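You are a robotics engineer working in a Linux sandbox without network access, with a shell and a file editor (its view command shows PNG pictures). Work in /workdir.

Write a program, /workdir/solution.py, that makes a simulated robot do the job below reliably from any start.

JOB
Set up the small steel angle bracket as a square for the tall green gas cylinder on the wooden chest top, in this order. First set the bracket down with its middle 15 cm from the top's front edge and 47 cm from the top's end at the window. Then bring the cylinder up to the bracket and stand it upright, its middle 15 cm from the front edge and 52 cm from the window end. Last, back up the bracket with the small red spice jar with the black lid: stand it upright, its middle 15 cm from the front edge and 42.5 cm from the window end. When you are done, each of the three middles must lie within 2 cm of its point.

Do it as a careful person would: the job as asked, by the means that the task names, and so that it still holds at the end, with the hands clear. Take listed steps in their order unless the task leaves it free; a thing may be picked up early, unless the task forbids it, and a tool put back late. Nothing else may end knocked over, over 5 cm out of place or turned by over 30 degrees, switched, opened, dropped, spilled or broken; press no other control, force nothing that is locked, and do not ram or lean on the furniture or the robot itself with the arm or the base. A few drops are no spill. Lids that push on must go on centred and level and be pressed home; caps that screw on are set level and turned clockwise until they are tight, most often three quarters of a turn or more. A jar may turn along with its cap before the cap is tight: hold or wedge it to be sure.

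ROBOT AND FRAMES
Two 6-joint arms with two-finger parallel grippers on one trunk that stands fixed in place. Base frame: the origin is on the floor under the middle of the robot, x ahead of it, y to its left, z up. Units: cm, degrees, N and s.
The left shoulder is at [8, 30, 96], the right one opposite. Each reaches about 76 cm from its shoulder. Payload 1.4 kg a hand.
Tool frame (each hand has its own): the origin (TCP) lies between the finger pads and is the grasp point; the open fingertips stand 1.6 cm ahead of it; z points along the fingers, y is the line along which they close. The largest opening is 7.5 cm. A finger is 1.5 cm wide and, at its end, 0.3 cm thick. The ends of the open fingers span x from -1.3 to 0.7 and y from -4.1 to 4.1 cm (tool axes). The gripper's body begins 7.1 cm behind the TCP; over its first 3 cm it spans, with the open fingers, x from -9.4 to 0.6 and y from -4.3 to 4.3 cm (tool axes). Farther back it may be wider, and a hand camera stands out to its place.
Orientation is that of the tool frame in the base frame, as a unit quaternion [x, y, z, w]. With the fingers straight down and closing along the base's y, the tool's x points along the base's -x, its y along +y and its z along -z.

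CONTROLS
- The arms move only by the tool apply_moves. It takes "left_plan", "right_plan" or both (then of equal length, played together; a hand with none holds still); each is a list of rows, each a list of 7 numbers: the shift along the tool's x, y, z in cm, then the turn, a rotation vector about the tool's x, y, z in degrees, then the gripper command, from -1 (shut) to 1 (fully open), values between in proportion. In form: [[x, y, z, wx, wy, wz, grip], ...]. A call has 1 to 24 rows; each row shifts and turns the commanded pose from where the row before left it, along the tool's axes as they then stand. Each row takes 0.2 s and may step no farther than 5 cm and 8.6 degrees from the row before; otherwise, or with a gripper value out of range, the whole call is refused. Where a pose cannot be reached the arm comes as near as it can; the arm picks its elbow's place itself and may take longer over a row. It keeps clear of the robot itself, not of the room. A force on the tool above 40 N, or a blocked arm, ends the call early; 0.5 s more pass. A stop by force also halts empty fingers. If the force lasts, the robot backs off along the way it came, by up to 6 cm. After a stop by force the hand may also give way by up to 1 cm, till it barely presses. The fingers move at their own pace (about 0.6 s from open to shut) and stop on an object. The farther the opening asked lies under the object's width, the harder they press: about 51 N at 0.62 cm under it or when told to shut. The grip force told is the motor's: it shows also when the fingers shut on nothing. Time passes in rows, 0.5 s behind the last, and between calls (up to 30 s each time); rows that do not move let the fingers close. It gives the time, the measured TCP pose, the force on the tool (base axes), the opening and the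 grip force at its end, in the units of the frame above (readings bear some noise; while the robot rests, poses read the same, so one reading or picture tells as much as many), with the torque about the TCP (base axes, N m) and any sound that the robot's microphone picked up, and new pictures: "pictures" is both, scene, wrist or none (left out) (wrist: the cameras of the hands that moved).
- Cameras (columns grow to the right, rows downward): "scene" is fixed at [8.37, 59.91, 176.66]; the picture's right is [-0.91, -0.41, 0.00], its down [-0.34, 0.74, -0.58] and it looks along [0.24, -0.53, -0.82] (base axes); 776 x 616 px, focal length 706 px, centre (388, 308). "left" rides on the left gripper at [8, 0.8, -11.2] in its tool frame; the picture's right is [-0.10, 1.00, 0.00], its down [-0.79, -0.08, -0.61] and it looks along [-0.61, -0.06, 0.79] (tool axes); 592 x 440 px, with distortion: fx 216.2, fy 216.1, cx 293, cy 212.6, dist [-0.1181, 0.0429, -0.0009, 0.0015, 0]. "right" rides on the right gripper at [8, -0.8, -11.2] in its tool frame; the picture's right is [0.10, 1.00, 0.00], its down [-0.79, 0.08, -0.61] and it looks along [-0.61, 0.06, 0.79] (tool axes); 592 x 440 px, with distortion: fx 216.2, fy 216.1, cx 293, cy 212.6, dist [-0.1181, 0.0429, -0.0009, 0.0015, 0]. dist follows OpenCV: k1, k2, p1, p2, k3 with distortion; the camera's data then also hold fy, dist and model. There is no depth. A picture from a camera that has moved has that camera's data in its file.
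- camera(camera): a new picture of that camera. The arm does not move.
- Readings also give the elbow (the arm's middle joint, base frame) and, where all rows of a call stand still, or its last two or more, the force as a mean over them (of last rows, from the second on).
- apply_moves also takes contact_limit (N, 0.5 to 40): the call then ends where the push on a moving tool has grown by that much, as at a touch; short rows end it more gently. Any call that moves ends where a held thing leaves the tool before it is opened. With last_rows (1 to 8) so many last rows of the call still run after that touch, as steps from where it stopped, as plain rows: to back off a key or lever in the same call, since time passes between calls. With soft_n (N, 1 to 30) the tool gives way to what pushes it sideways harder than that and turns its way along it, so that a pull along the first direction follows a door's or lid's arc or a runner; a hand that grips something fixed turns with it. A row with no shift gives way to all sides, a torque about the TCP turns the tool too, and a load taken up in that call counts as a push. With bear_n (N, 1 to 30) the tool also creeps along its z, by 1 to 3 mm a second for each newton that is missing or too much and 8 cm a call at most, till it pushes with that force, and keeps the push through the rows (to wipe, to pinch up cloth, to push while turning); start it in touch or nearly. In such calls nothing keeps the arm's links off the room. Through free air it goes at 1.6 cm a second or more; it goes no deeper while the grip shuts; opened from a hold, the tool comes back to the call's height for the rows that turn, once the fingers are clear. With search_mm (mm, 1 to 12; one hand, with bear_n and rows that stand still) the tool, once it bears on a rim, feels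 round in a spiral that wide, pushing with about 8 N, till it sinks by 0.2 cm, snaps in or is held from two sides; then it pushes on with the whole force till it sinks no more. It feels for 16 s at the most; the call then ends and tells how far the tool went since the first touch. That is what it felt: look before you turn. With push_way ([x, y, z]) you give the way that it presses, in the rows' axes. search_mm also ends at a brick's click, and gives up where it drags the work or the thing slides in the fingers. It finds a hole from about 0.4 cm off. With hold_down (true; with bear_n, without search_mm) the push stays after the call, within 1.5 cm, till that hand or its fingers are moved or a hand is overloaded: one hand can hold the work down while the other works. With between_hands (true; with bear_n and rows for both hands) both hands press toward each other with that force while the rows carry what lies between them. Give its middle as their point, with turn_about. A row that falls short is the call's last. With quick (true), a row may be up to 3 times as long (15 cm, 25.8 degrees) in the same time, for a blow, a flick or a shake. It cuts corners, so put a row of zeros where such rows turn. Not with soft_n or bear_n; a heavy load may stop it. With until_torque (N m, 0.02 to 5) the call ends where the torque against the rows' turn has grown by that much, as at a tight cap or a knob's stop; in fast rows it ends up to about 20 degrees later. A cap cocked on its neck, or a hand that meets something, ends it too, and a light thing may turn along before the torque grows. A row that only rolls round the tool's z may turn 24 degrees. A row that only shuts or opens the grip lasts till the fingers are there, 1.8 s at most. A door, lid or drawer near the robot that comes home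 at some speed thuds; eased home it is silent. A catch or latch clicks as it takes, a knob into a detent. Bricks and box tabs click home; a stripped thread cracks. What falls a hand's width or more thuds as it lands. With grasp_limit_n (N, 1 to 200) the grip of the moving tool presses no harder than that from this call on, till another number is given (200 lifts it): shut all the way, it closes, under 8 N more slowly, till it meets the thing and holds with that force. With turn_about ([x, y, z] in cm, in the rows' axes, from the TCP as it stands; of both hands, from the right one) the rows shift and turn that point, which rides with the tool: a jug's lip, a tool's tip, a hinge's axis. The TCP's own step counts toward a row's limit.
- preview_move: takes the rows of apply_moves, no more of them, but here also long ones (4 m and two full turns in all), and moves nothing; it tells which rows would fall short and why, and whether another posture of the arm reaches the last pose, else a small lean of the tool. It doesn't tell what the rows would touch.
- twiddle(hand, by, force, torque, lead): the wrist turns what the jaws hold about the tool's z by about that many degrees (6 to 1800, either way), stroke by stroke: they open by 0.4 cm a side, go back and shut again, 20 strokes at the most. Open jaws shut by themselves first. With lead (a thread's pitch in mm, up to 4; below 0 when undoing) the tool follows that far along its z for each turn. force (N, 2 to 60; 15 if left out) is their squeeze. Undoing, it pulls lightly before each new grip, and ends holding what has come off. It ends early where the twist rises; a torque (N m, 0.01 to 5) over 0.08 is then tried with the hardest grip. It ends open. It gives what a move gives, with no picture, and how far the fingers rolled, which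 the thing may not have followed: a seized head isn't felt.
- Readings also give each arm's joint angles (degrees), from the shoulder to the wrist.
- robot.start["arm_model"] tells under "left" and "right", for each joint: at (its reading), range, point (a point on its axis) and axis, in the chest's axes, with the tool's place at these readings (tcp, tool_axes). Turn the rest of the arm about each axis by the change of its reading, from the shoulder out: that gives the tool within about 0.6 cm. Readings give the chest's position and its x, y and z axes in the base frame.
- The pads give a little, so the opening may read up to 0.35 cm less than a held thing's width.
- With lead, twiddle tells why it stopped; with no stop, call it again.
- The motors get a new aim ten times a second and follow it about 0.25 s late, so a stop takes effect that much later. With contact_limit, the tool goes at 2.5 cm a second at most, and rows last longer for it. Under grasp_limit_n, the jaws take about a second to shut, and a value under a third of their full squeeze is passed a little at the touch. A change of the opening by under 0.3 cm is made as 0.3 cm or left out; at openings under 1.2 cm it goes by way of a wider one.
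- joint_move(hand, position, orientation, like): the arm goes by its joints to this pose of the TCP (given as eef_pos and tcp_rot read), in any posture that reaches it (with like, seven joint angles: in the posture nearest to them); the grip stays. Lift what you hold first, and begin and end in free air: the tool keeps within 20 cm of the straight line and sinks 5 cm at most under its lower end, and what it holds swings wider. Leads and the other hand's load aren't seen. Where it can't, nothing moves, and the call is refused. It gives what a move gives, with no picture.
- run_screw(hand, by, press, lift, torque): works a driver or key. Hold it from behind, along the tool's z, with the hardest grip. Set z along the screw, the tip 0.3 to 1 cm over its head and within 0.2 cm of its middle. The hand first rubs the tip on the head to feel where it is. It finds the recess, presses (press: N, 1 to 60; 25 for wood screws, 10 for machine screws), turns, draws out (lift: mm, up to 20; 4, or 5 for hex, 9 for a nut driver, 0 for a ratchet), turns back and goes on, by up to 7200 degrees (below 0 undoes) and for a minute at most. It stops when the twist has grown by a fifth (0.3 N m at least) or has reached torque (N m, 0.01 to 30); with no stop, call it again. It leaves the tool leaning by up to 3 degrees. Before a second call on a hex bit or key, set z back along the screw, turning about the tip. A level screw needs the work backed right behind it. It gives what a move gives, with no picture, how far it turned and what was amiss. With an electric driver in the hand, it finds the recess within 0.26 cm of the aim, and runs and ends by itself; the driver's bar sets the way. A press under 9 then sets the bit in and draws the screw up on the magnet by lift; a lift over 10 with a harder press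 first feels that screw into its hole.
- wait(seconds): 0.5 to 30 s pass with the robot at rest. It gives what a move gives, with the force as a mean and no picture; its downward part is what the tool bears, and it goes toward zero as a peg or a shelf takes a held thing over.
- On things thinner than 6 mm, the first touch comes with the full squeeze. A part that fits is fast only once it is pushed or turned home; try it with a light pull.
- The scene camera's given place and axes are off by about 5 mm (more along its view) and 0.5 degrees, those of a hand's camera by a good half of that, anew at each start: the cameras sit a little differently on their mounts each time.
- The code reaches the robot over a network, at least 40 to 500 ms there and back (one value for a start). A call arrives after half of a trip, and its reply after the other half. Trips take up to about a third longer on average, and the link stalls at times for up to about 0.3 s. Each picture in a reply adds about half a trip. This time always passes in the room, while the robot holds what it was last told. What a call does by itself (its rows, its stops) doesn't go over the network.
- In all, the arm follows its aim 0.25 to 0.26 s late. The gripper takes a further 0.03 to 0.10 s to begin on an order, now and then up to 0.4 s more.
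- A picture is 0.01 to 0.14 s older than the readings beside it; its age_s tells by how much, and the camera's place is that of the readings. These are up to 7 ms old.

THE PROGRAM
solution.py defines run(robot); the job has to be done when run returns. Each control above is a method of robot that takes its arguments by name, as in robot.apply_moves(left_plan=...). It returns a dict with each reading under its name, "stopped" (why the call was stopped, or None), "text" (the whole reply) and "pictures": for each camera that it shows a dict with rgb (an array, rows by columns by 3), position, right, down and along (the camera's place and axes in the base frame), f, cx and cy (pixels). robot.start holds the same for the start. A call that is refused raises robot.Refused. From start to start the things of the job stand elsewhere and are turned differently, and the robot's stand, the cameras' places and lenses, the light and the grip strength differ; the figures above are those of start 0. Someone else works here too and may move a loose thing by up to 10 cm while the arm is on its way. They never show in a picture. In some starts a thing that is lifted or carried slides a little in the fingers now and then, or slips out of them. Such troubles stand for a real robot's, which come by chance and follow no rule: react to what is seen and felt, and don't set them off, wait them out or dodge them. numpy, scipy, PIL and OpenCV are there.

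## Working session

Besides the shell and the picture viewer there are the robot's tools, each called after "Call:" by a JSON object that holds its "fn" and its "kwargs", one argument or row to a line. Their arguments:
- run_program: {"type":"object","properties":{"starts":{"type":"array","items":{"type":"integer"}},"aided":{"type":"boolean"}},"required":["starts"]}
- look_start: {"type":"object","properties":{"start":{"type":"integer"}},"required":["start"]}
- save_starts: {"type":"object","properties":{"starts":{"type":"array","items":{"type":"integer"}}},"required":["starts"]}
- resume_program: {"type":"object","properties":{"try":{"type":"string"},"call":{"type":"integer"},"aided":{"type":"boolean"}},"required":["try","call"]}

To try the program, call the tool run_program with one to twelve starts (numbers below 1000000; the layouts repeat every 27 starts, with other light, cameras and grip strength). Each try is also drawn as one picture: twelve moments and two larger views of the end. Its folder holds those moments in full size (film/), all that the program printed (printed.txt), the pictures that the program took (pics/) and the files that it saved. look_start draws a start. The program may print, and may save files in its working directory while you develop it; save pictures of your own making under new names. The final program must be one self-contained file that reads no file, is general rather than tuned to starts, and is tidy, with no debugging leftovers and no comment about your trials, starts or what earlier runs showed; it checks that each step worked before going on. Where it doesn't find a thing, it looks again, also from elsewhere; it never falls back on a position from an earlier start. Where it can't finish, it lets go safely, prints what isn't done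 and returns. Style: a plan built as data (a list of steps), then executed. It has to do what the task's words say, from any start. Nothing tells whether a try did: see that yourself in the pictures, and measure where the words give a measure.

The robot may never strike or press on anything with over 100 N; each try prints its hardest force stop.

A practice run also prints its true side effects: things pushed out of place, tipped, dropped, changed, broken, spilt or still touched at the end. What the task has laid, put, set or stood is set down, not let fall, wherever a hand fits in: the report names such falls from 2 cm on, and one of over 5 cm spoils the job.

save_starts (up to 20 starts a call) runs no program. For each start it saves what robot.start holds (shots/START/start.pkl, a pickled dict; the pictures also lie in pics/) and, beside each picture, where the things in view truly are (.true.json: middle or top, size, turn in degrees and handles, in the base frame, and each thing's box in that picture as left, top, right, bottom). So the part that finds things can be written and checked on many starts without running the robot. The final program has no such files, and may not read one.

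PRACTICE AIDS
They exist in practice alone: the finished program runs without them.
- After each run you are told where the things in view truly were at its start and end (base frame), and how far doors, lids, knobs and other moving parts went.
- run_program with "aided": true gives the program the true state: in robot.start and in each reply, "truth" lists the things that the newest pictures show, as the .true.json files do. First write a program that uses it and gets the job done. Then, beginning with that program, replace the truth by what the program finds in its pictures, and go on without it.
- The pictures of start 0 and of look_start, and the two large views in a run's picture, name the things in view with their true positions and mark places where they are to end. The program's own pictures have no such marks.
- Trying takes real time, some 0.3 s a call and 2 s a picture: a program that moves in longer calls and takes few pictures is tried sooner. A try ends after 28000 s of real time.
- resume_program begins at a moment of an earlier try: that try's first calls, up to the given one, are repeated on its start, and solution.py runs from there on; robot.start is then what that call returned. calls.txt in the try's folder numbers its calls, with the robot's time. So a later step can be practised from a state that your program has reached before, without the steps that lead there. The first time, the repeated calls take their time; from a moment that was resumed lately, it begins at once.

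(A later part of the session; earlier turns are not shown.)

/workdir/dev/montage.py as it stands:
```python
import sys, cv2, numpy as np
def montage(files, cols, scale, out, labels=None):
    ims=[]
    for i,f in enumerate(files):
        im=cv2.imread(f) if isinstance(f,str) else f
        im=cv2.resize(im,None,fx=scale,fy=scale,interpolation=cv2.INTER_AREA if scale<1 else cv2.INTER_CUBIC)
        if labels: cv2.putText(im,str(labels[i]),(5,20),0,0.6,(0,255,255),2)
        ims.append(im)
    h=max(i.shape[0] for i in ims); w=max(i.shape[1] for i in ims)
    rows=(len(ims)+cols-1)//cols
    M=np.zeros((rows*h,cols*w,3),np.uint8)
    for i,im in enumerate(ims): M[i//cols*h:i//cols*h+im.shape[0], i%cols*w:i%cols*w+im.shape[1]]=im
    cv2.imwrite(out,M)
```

View /tmp/m1.png

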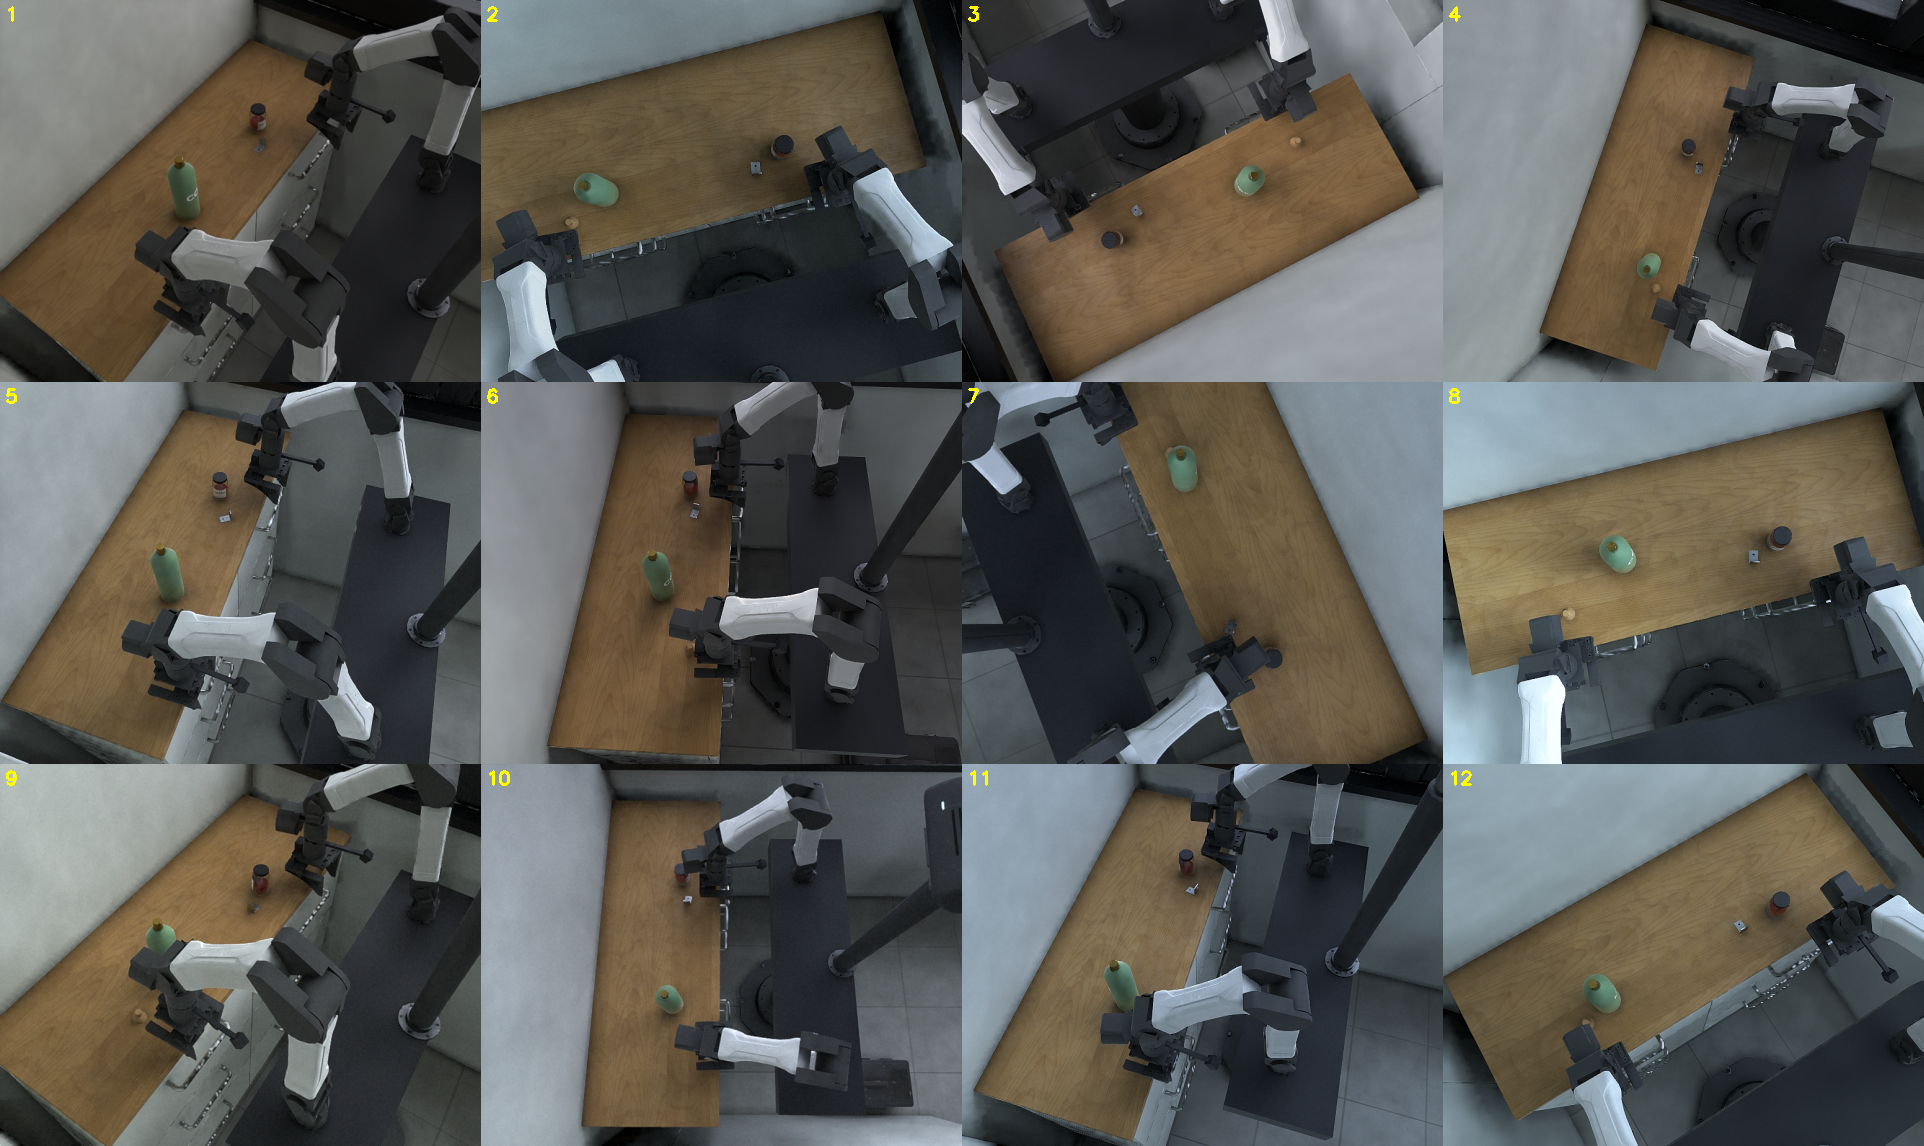

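View /tmp/m2.png

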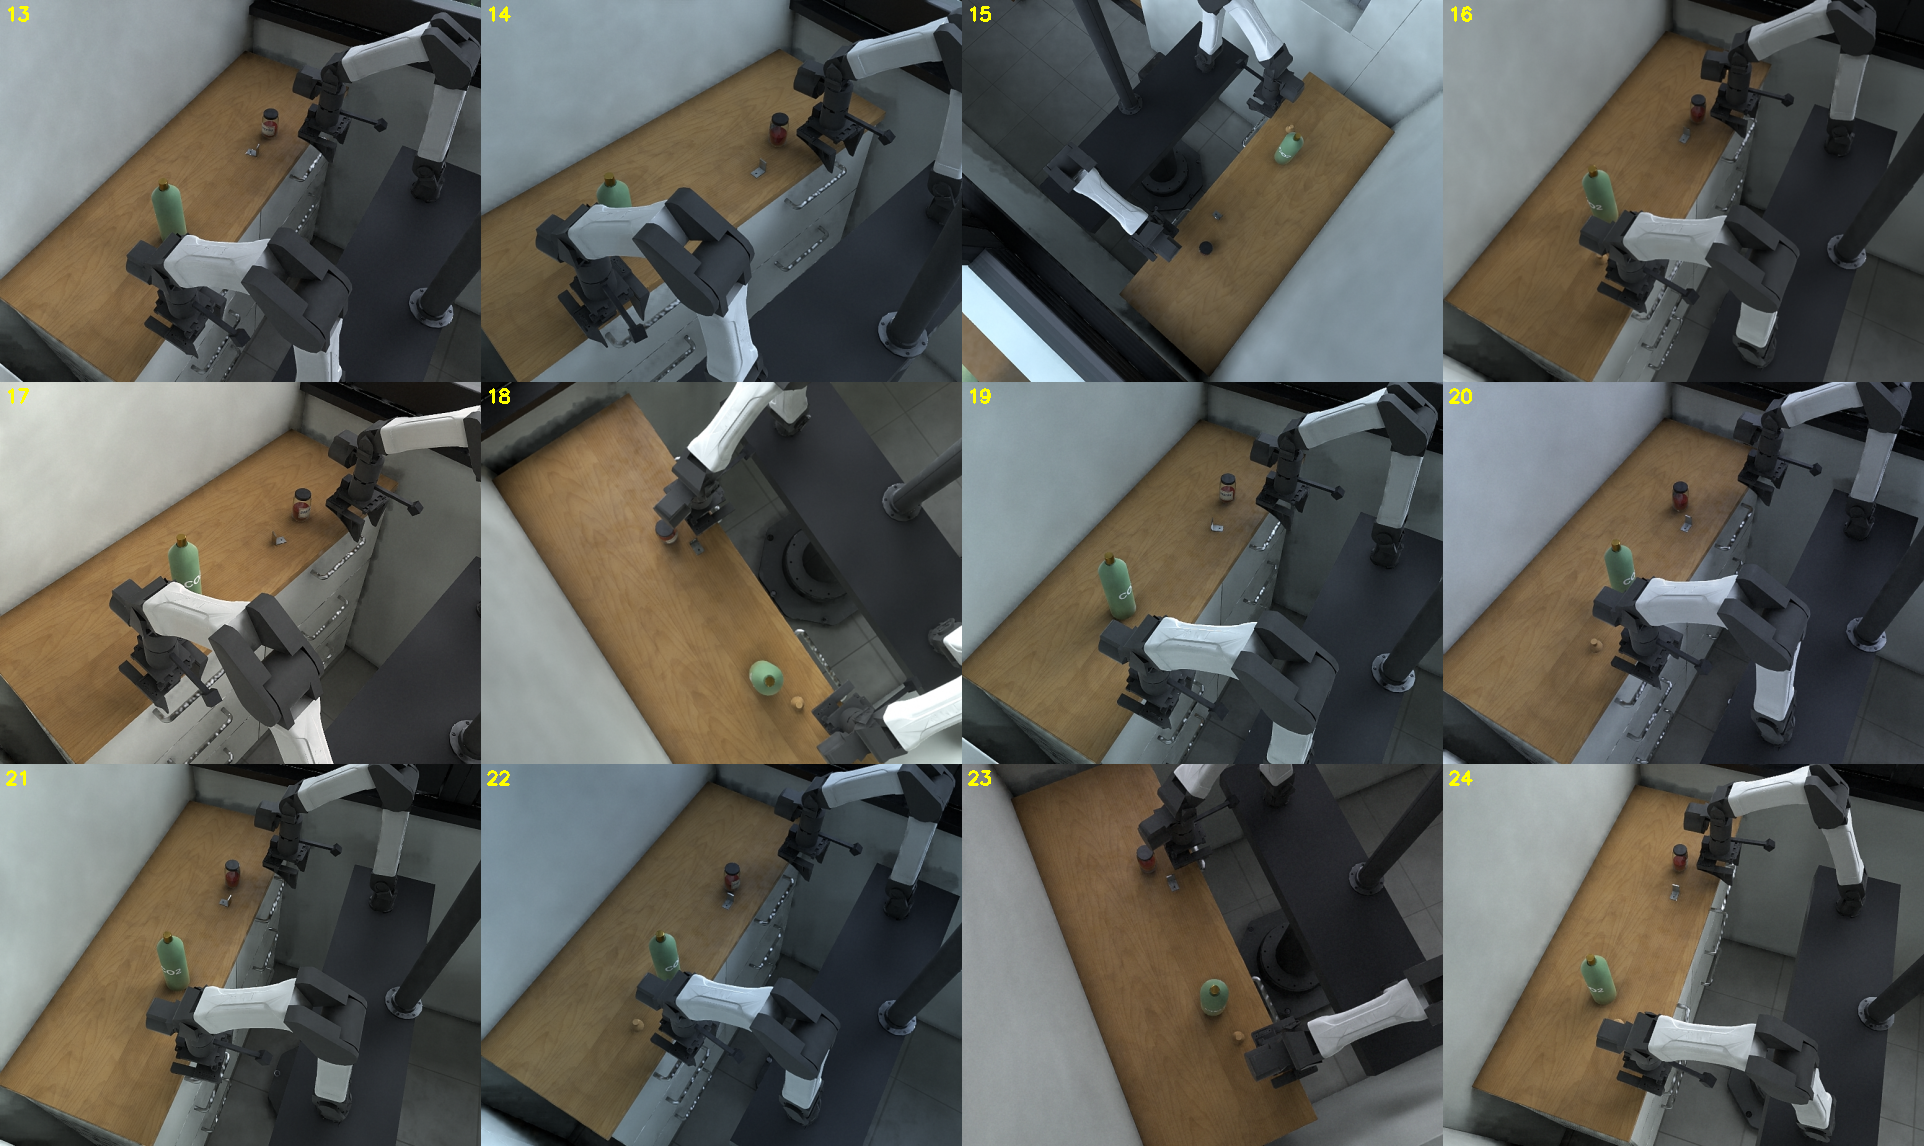

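```bash
cd /workdir/dev; cat > common.py <<'E'
import json,pickle,os,sys
import numpy as np, cv2
def load(s):
    d=pickle.load(open(f'/workdir/shots/{s}/start.pkl','rb'))
    T={}
    for c in ('scene','left','right'):
        for t in json.load(open(f'/workdir/shots/{s}/pics/000_{c}.true.json'))['things']: T.setdefault(t['name'],t)
    return d,T
def project(p,P):
    P=np.asarray(P,float)-p['position']
    x=P@p['right'];y=P@p['down'];z=P@p['along']
    x=x/z;y=y/z
    if 'dist' in p:
        k1,k2,p1,p2,k3=p['dist'];r2=x*x+y*y
        rad=1+k1*r2+k2*r2**2+k3*r2**3
        x,y=x*rad+2*p1*x*y+p2*(r2+2*x*x),y*rad+p1*(r2+2*y*y)+2*p2*x*y
    return np.stack([p['f']*x+p['cx'],p.get('fy',p['f'])*y+p['cy']],-1)
def rectify(p,x0,x1,y0,y1,z,ppc):
    xs=x1-np.arange(int((x1-x0)*ppc))/ppc; ys=y1-np.arange(int((y1-y0)*ppc))/ppc
    X,Y=np.meshgrid(xs,ys,indexing='ij')
    uv=project(p,np.stack([X,Y,np.full_like(X,z)],-1)).astype(np.float32)
    return cv2.remap(p['rgb'],uv[...,0],uv[...,1],cv2.INTER_CUBIC)
E
python3 -c "
from common import *
from montage import *
ims=[]
S=[0,2,3,4,10,15,18,24]
for s in S:
    d,T=load(s); cx,cy,_=T['canning chest top']['top']
    im=rectify(d['pictures']['scene'],cx-25,cx+25,cy-60,cy+60,88.5,8)[...,::-1].copy()
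    cv2.rectangle(im,(9*8,8*8),(111*8,42*8),(0,255,0),1)
    ims.append(im)
montage(ims,2,1,'/tmp/m1.png',S)
"
```

```text
(no output)
```

View /tmp/m1.png

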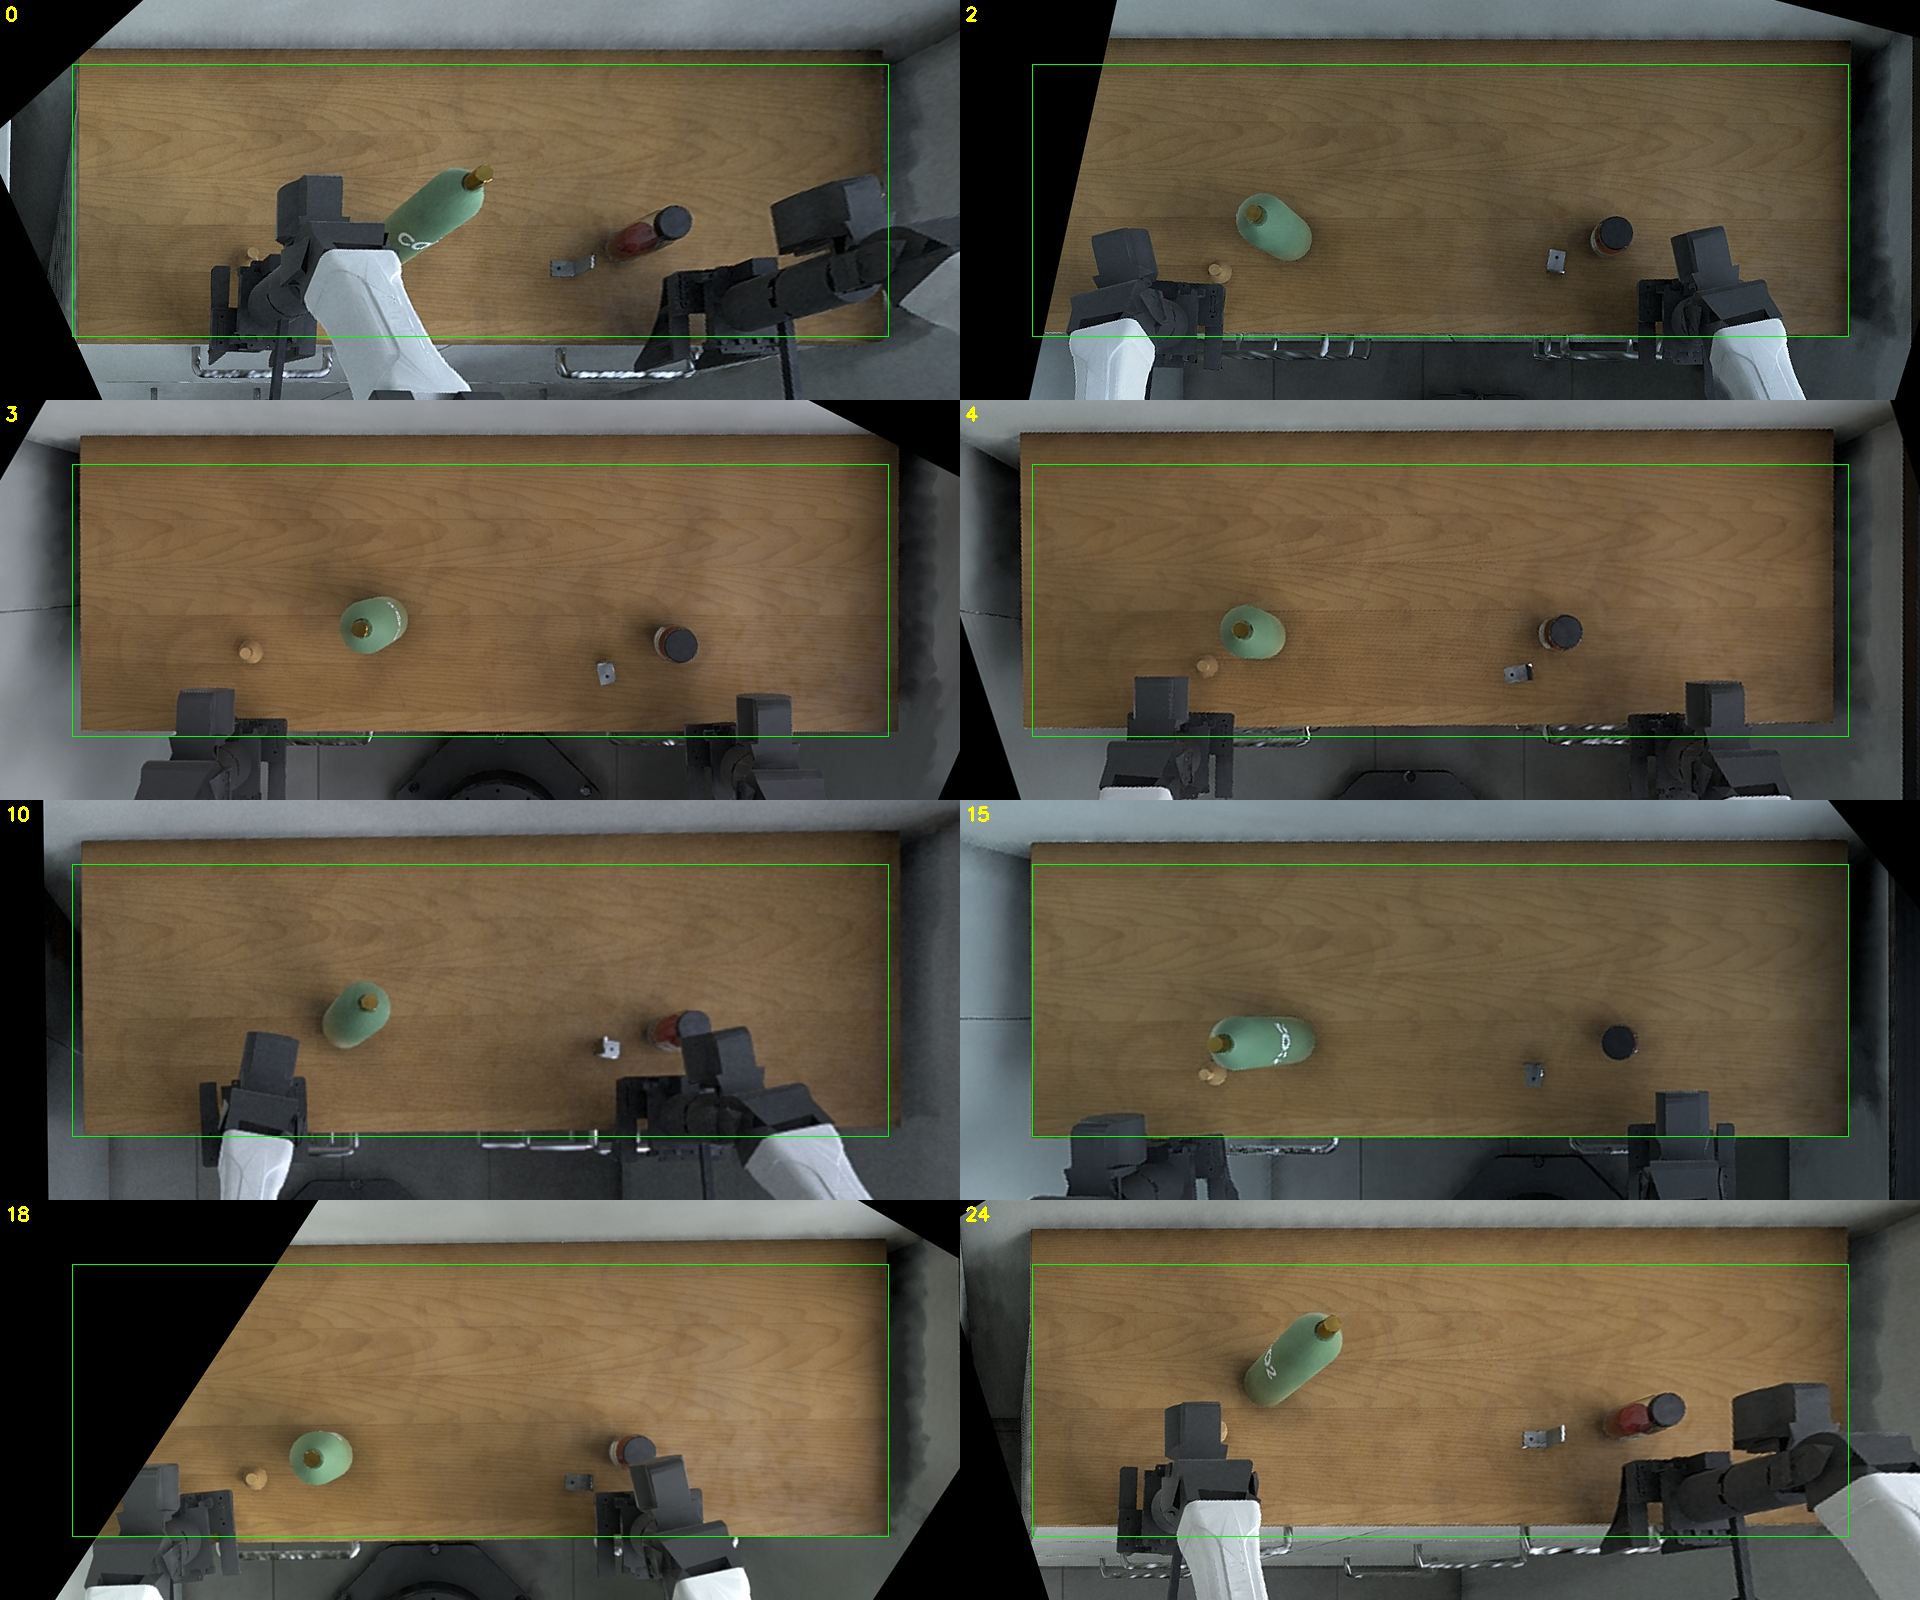

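```bash
cd /workdir/dev; cat > kin.py <<'E'
import numpy as np
from scipy.spatial.transform import Rotation as Rot
from scipy.optimize import least_squares
J=[0,1,3,4,5,6]
class Kin:
    def __init__(s,m,chest=(0,0,96)):
        s.at=np.array(m['at'])[J]; s.rng=np.array(m['range'])[J]
        s.pt=np.array(m['point'])[J]+chest; s.ax=np.array(m['axis'])[J]; s.ax/=np.linalg.norm(s.ax,axis=1)[:,None]
        s.tcp=np.array(m['tcp'])+chest; s.R=Rot.from_matrix(np.array(m['tool_axes']).T).as_matrix()
    def fk(s,q,full=False):
        R=np.eye(3);t=np.zeros(3);pts=[];axs=[]
        for i in range(6):
            pts.append(R@s.pt[i]+t);axs.append(R@s.ax[i])
            Ri=Rot.from_rotvec(s.ax[i]*np.radians(q[i]-s.at[i])).as_matrix()
            t=R@(s.pt[i]-Ri@s.pt[i])+t;R=R@Ri
        if full: return R@s.tcp+t,R@s.R,np.array(pts),np.array(axs)
        return R@s.tcp+t,R@s.R
    def ik(s,p,R,q0=None):
        q=(s.at if q0 is None else np.array(q0)).copy()
        for it in range(60):
            pp,RR,pts,axs=s.fk(q,True)
            e=np.r_[p-pp,20*Rot.from_matrix(R@RR.T).as_rotvec()]
            if np.linalg.norm(e)<0.02: break
            Jm=np.r_[np.cross(axs,pp-pts).T,20*axs.T]
            dq=np.degrees(np.linalg.solve(Jm.T@Jm+1.0*np.eye(6),Jm.T@e))
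            dq*=min(1,20/np.abs(dq).max())
            q=np.clip(q+dq,s.rng[:,0],s.rng[:,1])
        return q,np.linalg.norm(e)
def tool(heading,tilt):
    h,t=np.radians([heading,tilt])
    f=np.array([np.cos(h),np.sin(h),0]);u=np.array([0,0,1.])
    z=f*np.sin(t)-u*np.cos(t);x=-f*np.cos(t)-u*np.sin(t)
    return np.c_[x,np.cross(z,x),z]
E
python3 -c "
from common import *; from kin import *
np.set_printoptions(precision=0,suppress=True,linewidth=200)
d,T=load(0)
for s in range(0,27,3):
    dd,_=load(s); print(dd['left_eef_pos'],dd['right_eef_pos'],dd['left_tcp_rot'],dd['right_tcp_rot'])
K={h:Kin(d['arm_model'][h]) for h in ('left','right')}
def tab(h,p,heads,tilts):
    print(h,p)
    for t in tilts:
        o=f'  tilt {t:3d}: '
        for hd in heads:
            q,e=K[h].ik(np.array(p,float),tool(hd,t))
            m=np.minimum(q-K[h].rng[:,0],K[h].rng[:,1]-q)
            o+=f'{hd:4d}:'+(f'{m.min():3.0f}(j{m.argmin()+1})' if e<0.1 else '   -   ')
        print(o)
for p in ([58,-4,90.7],[48,-9,90.7],[53.5,-17,90.7],[40,-17,90.7]): tab('right',p,range(-75,121,15),[0,10,20,30,35,40,50])
for p in ([58,-4,101],[44,24,101],[48,6,101]): tab('left',p,range(-75,31,15),[50,60,70,80,90])
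"
```

```text
[30.53, 29.99, 88.56] [30.0, -24.58, 88.45] [0.005, 1.0, 0.003, 0.0] [0.0, 1.0, -0.003, 0.003]
[30.79, 30.22, 88.53] [30.71, -30.0, 88.42] [0.0, 1.0, 0.002, 0.005] [-0.004, 1.0, -0.003, 0.003]
[29.95, 24.61, 88.49] [29.92, -24.57, 88.45] [-0.001, 1.0, 0.003, 0.002] [-0.001, 1.0, -0.003, 0.002]
[30.24, 29.97, 88.93] [30.14, -24.27, 88.59] [0.001, 1.0, -0.004, -0.007] [0.001, 1.0, 0.008, 0.006]
[30.7, 29.82, 88.46] [30.6, -30.19, 88.42] [0.004, 1.0, -0.002, 0.002] [0.0, 1.0, -0.001, 0.001]
[30.26, 29.8, 88.94] [30.76, -29.96, 88.44] [0.005, 1.0, -0.003, -0.006] [0.0, 1.0, 0.005, 0.004]
[30.33, 29.93, 88.82] [29.98, -24.61, 88.43] [0.001, 1.0, -0.005, -0.004] [0.0, 1.0, -0.003, 0.003]
[30.55, 30.22, 88.56] [30.66, -29.98, 88.41] [0.001, 1.0, 0.002, 0.001] [-0.005, 1.0, -0.003, 0.002]
[39.61, 29.75, 88.6] [39.93, -30.34, 88.54] [0.004, 1.0, -0.004, -0.001] [0.0, 1.0, -0.004, 0.004]
right [58, -4, 90.7]
  tilt   0:  -75:   -    -60:   -    -45:   -    -30:   -    -15:   -      0:   -     15:   -     30:   -     45:   -     60:   -     75:   -     90:   -    105:   -    120:   -   
  tilt  10:  -75:   -    -60:   -    -45:   -    -30:   -    -15:   -      0:   -     15:   -     30:   -     45:   -     60:   -     75:   -     90:   -    105:   -    120:   -   
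  tilt  20:  -75:   -    -60:   -    -45:   -    -30:   -    -15:   -      0:   -     15:   -     30:   -     45:   -     60:   -     75:   -     90:   -    105:   -    120:   -   
  tilt  30:  -75:   -    -60:   -    -45:   -    -30:   -    -15:   -      0:   -     15: 26(j3)  30: 28(j3)  45: 20(j3)  60:   -     75:   -     90:   -    105:   -    120:   -   
  tilt  35:  -75:   -    -60:   -    -45:   -    -30:   -    -15: 14(j3)   0: 38(j4)  15: 44(j4)  30: 45(j4)  45: 42(j4)  60: 32(j4)  75:   -     90:   -    105:   -    120:   -   
  tilt  40:  -75:   -    -60:   -    -45:   -    -30:   -    -15: 37(j4)   0: 50(j4)  15: 56(j4)  30: 57(j4)  45: 54(j4)  60: 45(j4)  75: 26(j4)  90:   -    105:   -    120:   -   
  tilt  50:  -75:   -    -60:   -    -45:   -    -30: 33(j4) -15: 53(j5)   0: 64(j5)  15: 77(j4)  30: 78(j4)  45: 71(j5)  60: 59(j5)  75: 48(j4)  90:   -    105:   -    120:   -   
right [48, -9, 90.7]
  tilt   0:  -75: 11(j4) -60:  8(j4) -45:  4(j4) -30:   -    -15:   -      0:   -     15:   -     30:   -     45:   -     60:   -     75:   -     90:  1(j4) 105:  6(j4) 120:  9(j4)
  tilt  10:  -75:  6(j4) -60:  9(j4) -45: 11(j4) -30: 13(j4) -15: 15(j4)   0: 17(j4)  15: 17(j4)  30: 18(j4)  45: 17(j4)  60: 16(j4)  75: 14(j4)  90: 12(j4) 105: 10(j4) 120:  8(j4)
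  tilt  20:  -75:  0(j4) -60:  9(j4) -45: 17(j4) -30: 24(j4) -15: 30(j4)   0: 34(j4)  15: 37(j4)  30: 37(j4)  45: 36(j4)  60: 33(j4)  75: 27(j4)  90: 21(j4) 105: 13(j4) 120:  5(j4)
  tilt  30:  -75:   -    -60:  8(j4) -45: 22(j4) -30: 34(j4) -15: 43(j4)   0: 50(j4)  15: 54(j4)  30: 55(j4)  45: 53(j4)  60: 47(j4)  75: 39(j4)  90: 28(j4) 105: 15(j4) 120:  1(j4)
  tilt  35:  -75:   -    -60:  7(j4) -45: 24(j4) -30: 38(j4) -15: 50(j4)   0: 58(j4)  15: 62(j4)  30: 63(j4)  45: 61(j4)  60: 55(j4)  75: 45(j4)  90: 32(j4) 105: 16(j4) 120:   -   
  tilt  40:  -75:   -    -60:  5(j4) -45: 26(j4) -30: 43(j4) -15: 57(j4)   0: 66(j4)  15: 71(j4)  30: 71(j3)  45: 69(j4)  60: 62(j4)  75: 51(j4)  90: 35(j4) 105: 16(j4) 120:   -   
  tilt  50:  -75:   -    -60:  0(j4) -45: 29(j4) -30: 43(j5) -15: 51(j5)   0: 63(j5)  15: 60(j3)  30: 59(j3)  45: 61(j3)  60: 58(j5)  75: 47(j5)  90: 40(j5) 105: 16(j4) 120:   -   
right [53.5, -17, 90.7]
  tilt   0:  -75:   -    -60:   -    -45:   -    -30:   -    -15:   -      0:   -     15:   -     30:   -     45:   -     60:   -     75:   -     90:   -    105:   -    120:  5(j4)
  tilt  10:  -75:   -    -60:  1(j4) -45:  4(j4) -30:  6(j4) -15:  7(j4)   0:  8(j4)  15:  8(j4)  30:  8(j4)  45:  7(j4)  60:  6(j4)  75:  4(j4)  90:  2(j4) 105:   -    120:   -   
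  tilt  20:  -75:   -    -60:  8(j4) -45: 17(j4) -30: 24(j4) -15: 29(j4)   0: 32(j4)  15: 33(j4)  30: 32(j4)  45: 29(j4)  60: 24(j4)  75: 17(j4)  90:  9(j4) 105:   -    120:   -   
  tilt  30:  -75:   -    -60: 13(j4) -45: 27(j4) -30: 38(j4) -15: 46(j4)   0: 51(j4)  15: 52(j4)  30: 51(j4)  45: 46(j4)  60: 38(j4)  75: 27(j4)  90: 13(j4) 105:   -    120:   -   
  tilt  35:  -75:   -    -60: 15(j4) -45: 31(j4) -30: 45(j4) -15: 54(j4)   0: 59(j4)  15: 61(j4)  30: 59(j4)  45: 54(j4)  60: 45(j4)  75: 32(j4)  90: 15(j4) 105:   -    120:   -   
  tilt  40:  -75:   -    -60: 16(j4) -45: 36(j4) -30: 51(j4) -15: 62(j4)   0: 68(j4)  15: 70(j4)  30: 68(j4)  45: 62(j4)  60: 52(j4)  75: 37(j4)  90: 17(j4) 105:   -    120:   -   
  tilt  50:  -75:   -    -60: 18(j4) -45: 41(j5) -30: 49(j5) -15: 60(j5)   0: 67(j3)  15: 65(j3)  30: 66(j3)  45: 61(j5)  60: 50(j5)  75: 42(j5)  90: 19(j4) 105:   -    120:   -   
right [40, -17, 90.7]
  tilt   0:  -75: 25(j4) -60: 24(j4) -45: 23(j4) -30: 22(j4) -15: 21(j4)   0: 21(j4)  15: 20(j4)  30: 20(j4)  45: 21(j4)  60: 21(j4)  75: 22(j4)  90: 23(j4) 105: 24(j4) 120: 25(j4)
  tilt  10:  -75: 23(j4) -60: 26(j4) -45: 28(j4) -30: 31(j4) -15: 32(j4)   0: 33(j4)  15: 34(j4)  30: 34(j4)  45: 33(j4)  60: 32(j4)  75: 30(j4)  90: 28(j4) 105: 25(j4) 120: 21(j6)
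  tilt  20:  -75: 19(j6) -60: 27(j4) -45: 33(j4) -30: 39(j4) -15: 43(j4)   0: 46(j4)  15: 48(j4)  30: 47(j4)  45: 46(j4)  60: 42(j4)  75: 37(j4)  90: 32(j4) 105: 25(j4) 120: 16(j6)
  tilt  30:  -75: 13(j6) -60: 27(j4) -45: 37(j4) -30: 47(j4) -15: 54(j4)   0: 58(j3)  15: 57(j3)  30: 57(j3)  45: 58(j4)  60: 53(j4)  75: 45(j4)  90: 35(j4) 105: 24(j4) 120: 10(j6)
  tilt  35:  -75: 10(j6) -60: 26(j4) -45: 39(j4) -30: 51(j4) -15: 57(j3)   0: 53(j3)  15: 51(j3)  30: 51(j3)  45: 54(j3)  60: 58(j3)  75: 48(j4)  90: 36(j4) 105: 23(j4) 120:  6(j6)
  tilt  40:  -75:  6(j6) -60: 25(j6) -45: 41(j4) -30: 54(j5) -15: 52(j3)   0: 48(j3)  15: 46(j3)  30: 46(j3)  45: 48(j3)  60: 53(j3)  75: 52(j4)  90: 37(j4) 105: 21(j6) 120:  3(j6)
  tilt  50:  -75:   -    -60: 18(j6) -45: 39(j5) -30: 44(j5) -15: 43(j3)   0: 37(j3)  15: 35(j3)  30: 35(j3)  45: 38(j3)  60: 45(j3)  75: 42(j5)  90: 36(j6) 105: 13(j6) 120:   -   
left [58, -4, 101]
  tilt  50:  -75:   -    -60:   -    -45: 32(j3) -30: 35(j3) -15: 26(j3)   0:   -     15:   -     30:   -   
  tilt  60:  -75: 27(j3) -60: 53(j3) -45: 62(j3) -30: 63(j3) -15: 59(j3)   0: 45(j3)  15:   -     30:   -   
  tilt  70:  -75: 40(j5) -60: 56(j5) -45: 74(j5) -30: 80(j3) -15: 66(j5)   0: 49(j5)  15: 34(j5)  30:   -   
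  tilt  80:  -75: 36(j5) -60: 53(j5) -45: 64(j4) -30: 63(j4) -15: 64(j5)   0: 46(j5)  15: 29(j5)  30:   -   
  tilt  90:  -75: 34(j5) -60: 47(j4) -45: 44(j4) -30: 44(j4) -15: 45(j4)   0: 44(j5)  15: 26(j5)  30: 10(j5)
left [44, 24, 101]
  tilt  50:  -75: 21(j4) -60: 40(j4) -45: 54(j5) -30: 60(j3) -15: 57(j3)   0: 57(j3)  15: 61(j3)  30: 52(j5)
  tilt  60:  -75: 24(j4) -60: 35(j5) -45: 46(j5) -30: 49(j3) -15: 46(j3)   0: 46(j3)  15: 50(j3)  30: 44(j5)
  tilt  70:  -75: 18(j5) -60: 25(j5) -45: 39(j5) -30: 38(j3) -15: 35(j3)   0: 35(j3)  15: 39(j3)  30: 36(j5)
  tilt  80:  -75:  8(j5) -60: 17(j5) -45: 34(j5) -30: 28(j3) -15: 25(j3)   0: 25(j3)  15: 29(j3)  30: 30(j5)
  tilt  90:  -75:   -    -60: 12(j5) -45: 26(j3) -30: 20(j3) -15: 17(j3)   0: 17(j3)  15: 21(j3)  30: 27(j5)
left [48, 6, 101]
  tilt  50:  -75: 44(j4) -60: 57(j4) -45: 64(j4) -30: 66(j4) -15: 64(j4)   0: 57(j4)  15: 44(j4)  30: 24(j4)
  tilt  60:  -75: 41(j5) -60: 55(j5) -45: 68(j3) -30: 66(j3) -15: 68(j3)   0: 55(j5)  15: 41(j5)  30: 32(j5)
  tilt  70:  -75: 34(j5) -60: 50(j5) -45: 56(j3) -30: 54(j3) -15: 56(j3)   0: 50(j5)  15: 34(j5)  30: 22(j5)
  tilt  80:  -75: 28(j5) -60: 46(j5) -45: 46(j3) -30: 44(j3) -15: 46(j3)   0: 46(j5)  15: 28(j5)  30: 13(j5)
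  tilt  90:  -75: 25(j5) -60: 34(j4) -45: 33(j4) -30: 33(j4) -15: 33(j4)   0: 34(j4)  15: 26(j5)  30:  9(j5)
```

```bash
cd /workdir/dev; cat > exlib.py <<'E'
import pickle, os, time
import numpy as np
from scipy.spatial.transform import Rotation as Rot
np.set_printoptions(precision=2,suppress=True,linewidth=200)
def tool(heading,tilt):
    h,t=np.radians([heading,tilt])
    f=np.array([np.cos(h),np.sin(h),0]);u=np.array([0,0,1.])
    z=f*np.sin(t)-u*np.cos(t);x=-f*np.cos(t)-u*np.sin(t)
    return np.c_[x,np.cross(z,x),z]
class Ex:
    def __init__(s,robot):
        s.r=robot; s.last=robot.start; s.log=[('start',robot.start)]
        s.cmd={h:s.meas(h) for h in ('left','right')}; s.grip={'left':1.,'right':1.}
        s.T={t['name']:t for t in robot.start.get('truth',[])} if isinstance(robot.start.get('truth'),list) else {}
    def meas(s,h): return np.array(s.last[h+'_eef_pos']),Rot.from_quat(s.last[h+'_tcp_rot']).as_matrix()
    def go(s,tag,grip=None,step=3.,turn=7.,hold=0,**kw):
        tg={h:kw.pop(h) for h in ('left','right') if h in kw}
        n=1
        for h,(p,R) in tg.items():
            p0,R0=s.cmd[h]
            n=max(n,int(np.ceil(np.linalg.norm(np.array(p)-p0)/step)),int(np.ceil(np.degrees(Rot.from_matrix(R0.T@R).magnitude())/turn)))
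        plans={}
        for h,(p,R) in tg.items():
            if grip is not None: s.grip[h]=grip
            p0,R0=s.cmd[h]; w=Rot.from_matrix(R0.T@R).as_rotvec()/n; rows=[];Rc=R0
            for i in range(n):
                rows.append([*map(float,Rc.T@(np.array(p)-p0)/n),*map(float,np.degrees(w)),s.grip[h]]);Rc=Rc@Rot.from_rotvec(w).as_matrix()
            rows+=[[0,0,0,0,0,0,s.grip[h]]]*hold
            plans[h+'_plan']=rows; s.cmd[h]=(np.array(p,float),R)
        N=n+hold
        for i in range(0,N,24):
            k=dict(kw)
            if i+24<N: k.pop('pictures',None)
            s.last=s.r.apply_moves(**{a:b[i:i+24] for a,b in plans.items()},**k)
            if s.last['stopped']: break
        s.note(tag,tg)
        return s.last
    def note(s,tag,hands=()):
        s.log.append((tag,s.last))
        for h in hands:
            p,R=s.meas(h)
            print(tag,h,'t',s.last['t'],'p',p,'err',p-s.cmd[h][0],'rot',np.degrees(Rot.from_matrix(R@s.cmd[h][1].T).as_rotvec()),'F',s.last[h+'_contact_force'],'w',s.last[h+'_width'],s.last[h+'_grasp_force'],s.last['stopped'])
        for t in s.last.get('truth') or []:
            s.T[t['name']]=t
    def save(s): pickle.dump(s.log,open('log.pkl','wb'))
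E
cat > ex1.py <<'E'

def run(robot):
    e=Ex(robot)
    T=e.T; top=np.array(T['canning chest top']['top'])
    b=np.array(T['angle bracket']['centre']); c=np.array(T['soda gas cylinder']['centre']); j=np.array(T['paprika jar']['centre'])
    L,R=e.cmd['left'],e.cmd['right']
    e.go('up',left=(L[0]+[-5,0,12],L[1]),right=(R[0]+[-5,0,12],R[1]),pictures='both')
    print(e.last['text'])
    e.go('park',left=([22,36,104],tool(0,20)),right=([22,-30,104],tool(0,20)),pictures='both')
    e.go('still',left=e.cmd['left'],right=e.cmd['right'])
    e.go('still',left=e.cmd['left'],right=e.cmd['right'])
    for tilt,back in ((0,10),(20,10),(35,10),(35,5)):
        Rr=tool(25,tilt)
        e.go(f'br{tilt}_{back}',right=(b+[0,0,1]-back*Rr[:,2],Rr),pictures='both')
    Rr=tool(0,35)
    e.go('off',right=(b+[-8,0,12],Rr))
    for tilt,back in ((20,10),(35,10),(35,6)):
        Rr=tool(15,tilt)
        e.go(f'jar{tilt}_{back}',right=(j+[0,0,2]-back*Rr[:,2],Rr),pictures='both')
    e.go('off',right=(j+[-12,0,14],Rr))
    for tilt,back in ((60,12),(75,12),(75,7)):
        Rr=tool(-25,tilt)
        e.go(f'cyl{tilt}_{back}',left=(np.r_[c[:2],top[2]+12]-back*np.array([np.cos(np.radians(-25)),np.sin(np.radians(-25)),0]),Rr),pictures='both')
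    e.save()
E
cat exlib.py ex1.py > ../solution.py
```

```text
(no output)
```

Call:
{"fn": "run_program", "kwargs": {
  "starts": [3],
  "aided": true
}}

```text
start 3: the program ran to its end; ended at 23 s after 16 calls; force stops 0; side effects: none; picture: runs/003_start3/film.png
truly, at the start (base frame, cm): angle bracket middle [45.5, -14.6, 90.0], turned -167.0 degrees; canning chest top top [55.0, 0.0, 88.5], turned -90.0 degrees; soda gas cylinder middle [52.0, 12.9, 98.2], turned 9.0 degrees; paprika jar middle [49.3, -22.6, 92.2], turned 179.0 degrees; spare wooden knob middle [48.0, 29.6, 89.8], turned 90.0 degrees; right canning chest top drawer middle [48.3, -25.0, 69.3], slid to 0.0 (shut 0.0, open 17.5); left canning chest top drawer middle [48.3, 25.0, 69.3], slid to 0.0 (shut 0.0, open 17.5)
truly, at the end (base frame, cm): angle bracket middle [41.7, -7.5, 90.0], turned -161.0 degrees; canning chest top top [55.0, 0.0, 88.5], turned -90.0 degrees; soda gas cylinder middle [52.0, 12.9, 98.2], turned 9.0 degrees; paprika jar middle [49.3, -22.6, 92.2], turned 179.0 degrees; spare wooden knob middle [48.0, 29.6, 89.8], turned 90.0 degrees; left canning chest top drawer middle [48.3, 25.0, 69.3], slid to 0.0 (shut 0.0, open 17.5); right canning chest top drawer middle [48.3, -25.0, 69.3], slid to 0.0 (shut 0.0, open 17.5)
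truly, parts that move: right canning chest top drawer slides from 0 (shut) to 175 (open) mm: 0 at the start, 0 to 0 on the way, 0 at the end; left canning chest top drawer slides from 0 (shut) to 175 (open) mm: 0 at the start, 0 to 0 on the way, 0 at the end
9, -29.99, 122.2]
left joints allow a turn about the tool's z of: [120.0, -130.0]
right joints allow a turn about the tool's z of: [130.0, -120.0]
chest position: [-0.02, 0.02, 96.0]
chest axes: [[1.0, 0.0, 0.0], [0.0, 1.0, 0.0], [0.0, 0.0, 1.0]]
park left t 3.1 p [ 22.04  35.88 103.92] err [ 0.04 -0.12 -0.08] rot [0.32 0.42 0.17] F [2.8, -1.1, 0.7] w 7.5 0.0 None
park right t 3.1 p [ 21.98 -30.   104.16] err [-0.02  0.    0.16] rot [0.05 0.08 0.36] F [0.7, 1.3, -0.4] w 7.5 0.1 None
still left t 4.0 p [ 22.04  35.88 103.89] err [ 0.04 -0.12 -0.11] rot [0.43 0.3  0.19] F [1.5, -1.3, 0.9] w 7.5 0.0 None
still right t 4.0 p [ 21.97 -30.   104.16] err [-0.03  0.    0.16] rot [-0.04  0.08  0.23] F [0.4, 1.7, 1.4] w 7.5 0.0 None
still left t 4.8 p [ 22.04  35.88 103.89] err [ 0.04 -0.12 -0.11] rot [0.43 0.3  0.19] F [1.9, -0.8, 2.0] w 7.5 0.1 None
still right t 4.8 p [ 21.97 -30.   104.15] err [-0.03  0.    0.15] rot [-0.04  0.08  0.23] F [0.8, 1.0, 1.5] w 7.5 0.2 None
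br0_10 right t 7.3 p [ 40.7  -17.8  101.72] err [-4.8  -3.2   0.72] rot [ 1.03 -5.18 -5.39] F [-3.2, -1.5, -0.8] w 7.5 0.1 None
br20_10 right t 8.6 p [ 37.68 -18.85 100.46] err [-4.72 -2.8   0.06] rot [ 0.88 -3.85 -5.23] F [4.2, 0.7, 3.4] w 7.5 0.1 None
br35_10 right t 9.9 p [ 35.56 -19.65  99.22] err [-4.74 -2.63  0.03] rot [ 0.81 -3.86 -5.32] F [3.7, 1.4, 2.0] w 7.5 0.1 None
br35_5 right t 11.0 p [ 38.6  -18.48  95.76] err [-4.3  -2.67  0.66] rot [ 1.12 -4.57 -5.02] F [0.7, 0.2, 2.7] w 7.5 0.0 None
off right t 12.5 p [ 32.77 -17.13 101.46] err [-4.73 -2.53 -0.54] rot [ 0.79 -3.83 -4.8 ] F [-1.2, -2.2, -3.8] w 7.5 0.0 None
jar20_10 right t 14.1 p [ 40.21 -26.6  103.84] err [-5.79 -3.11  0.24] rot [ 1.   -4.81 -5.14] F [-5.9, 0.6, -5.8] w 7.5 0.0 None
jar35_10 right t 15.4 p [ 38.06 -26.99 102.46] err [-5.7  -2.91  0.07] rot [ 0.9  -3.95 -5.13] F [4.8, 0.7, 3.1] w 7.5 0.0 None
jar35_6 right t 16.6 p [ 40.51 -26.62  99.88] err [-5.47 -3.13  0.77] rot [ 1.04 -4.67 -4.87] F [-0.1, -2.2, 1.3] w 7.5 0.1 None
off right t 18.1 p [ 31.7  -24.89 105.57] err [-5.6  -2.29 -0.63] rot [ 1.07 -4.08 -4.83] F [0.2, -0.8, -3.1] w 7.5 0.0 None
cyl60_12 left t 20.5 p [ 41.17  18.17 100.89] err [0.05 0.2  0.39] rot [ 0.05 -0.33  0.54] F [1.4, -0.4, 2.5] w 7.5 0.0 None
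cyl75_12 left t 21.8 p [ 41.16  17.9  100.51] err [ 0.04 -0.07  0.01] rot [0.66 0.25 0.13] F [4.4, -1.8, 2.7] w 7.5 0.1 None
cyl75_7 left t 22.9 p [ 45.36  16.05 100.32] err [-0.3   0.19 -0.18] rot [ 0.45  0.13 -0.01] F [-6.5, 3.4, -0.8] w 7.5 0.1 None
```

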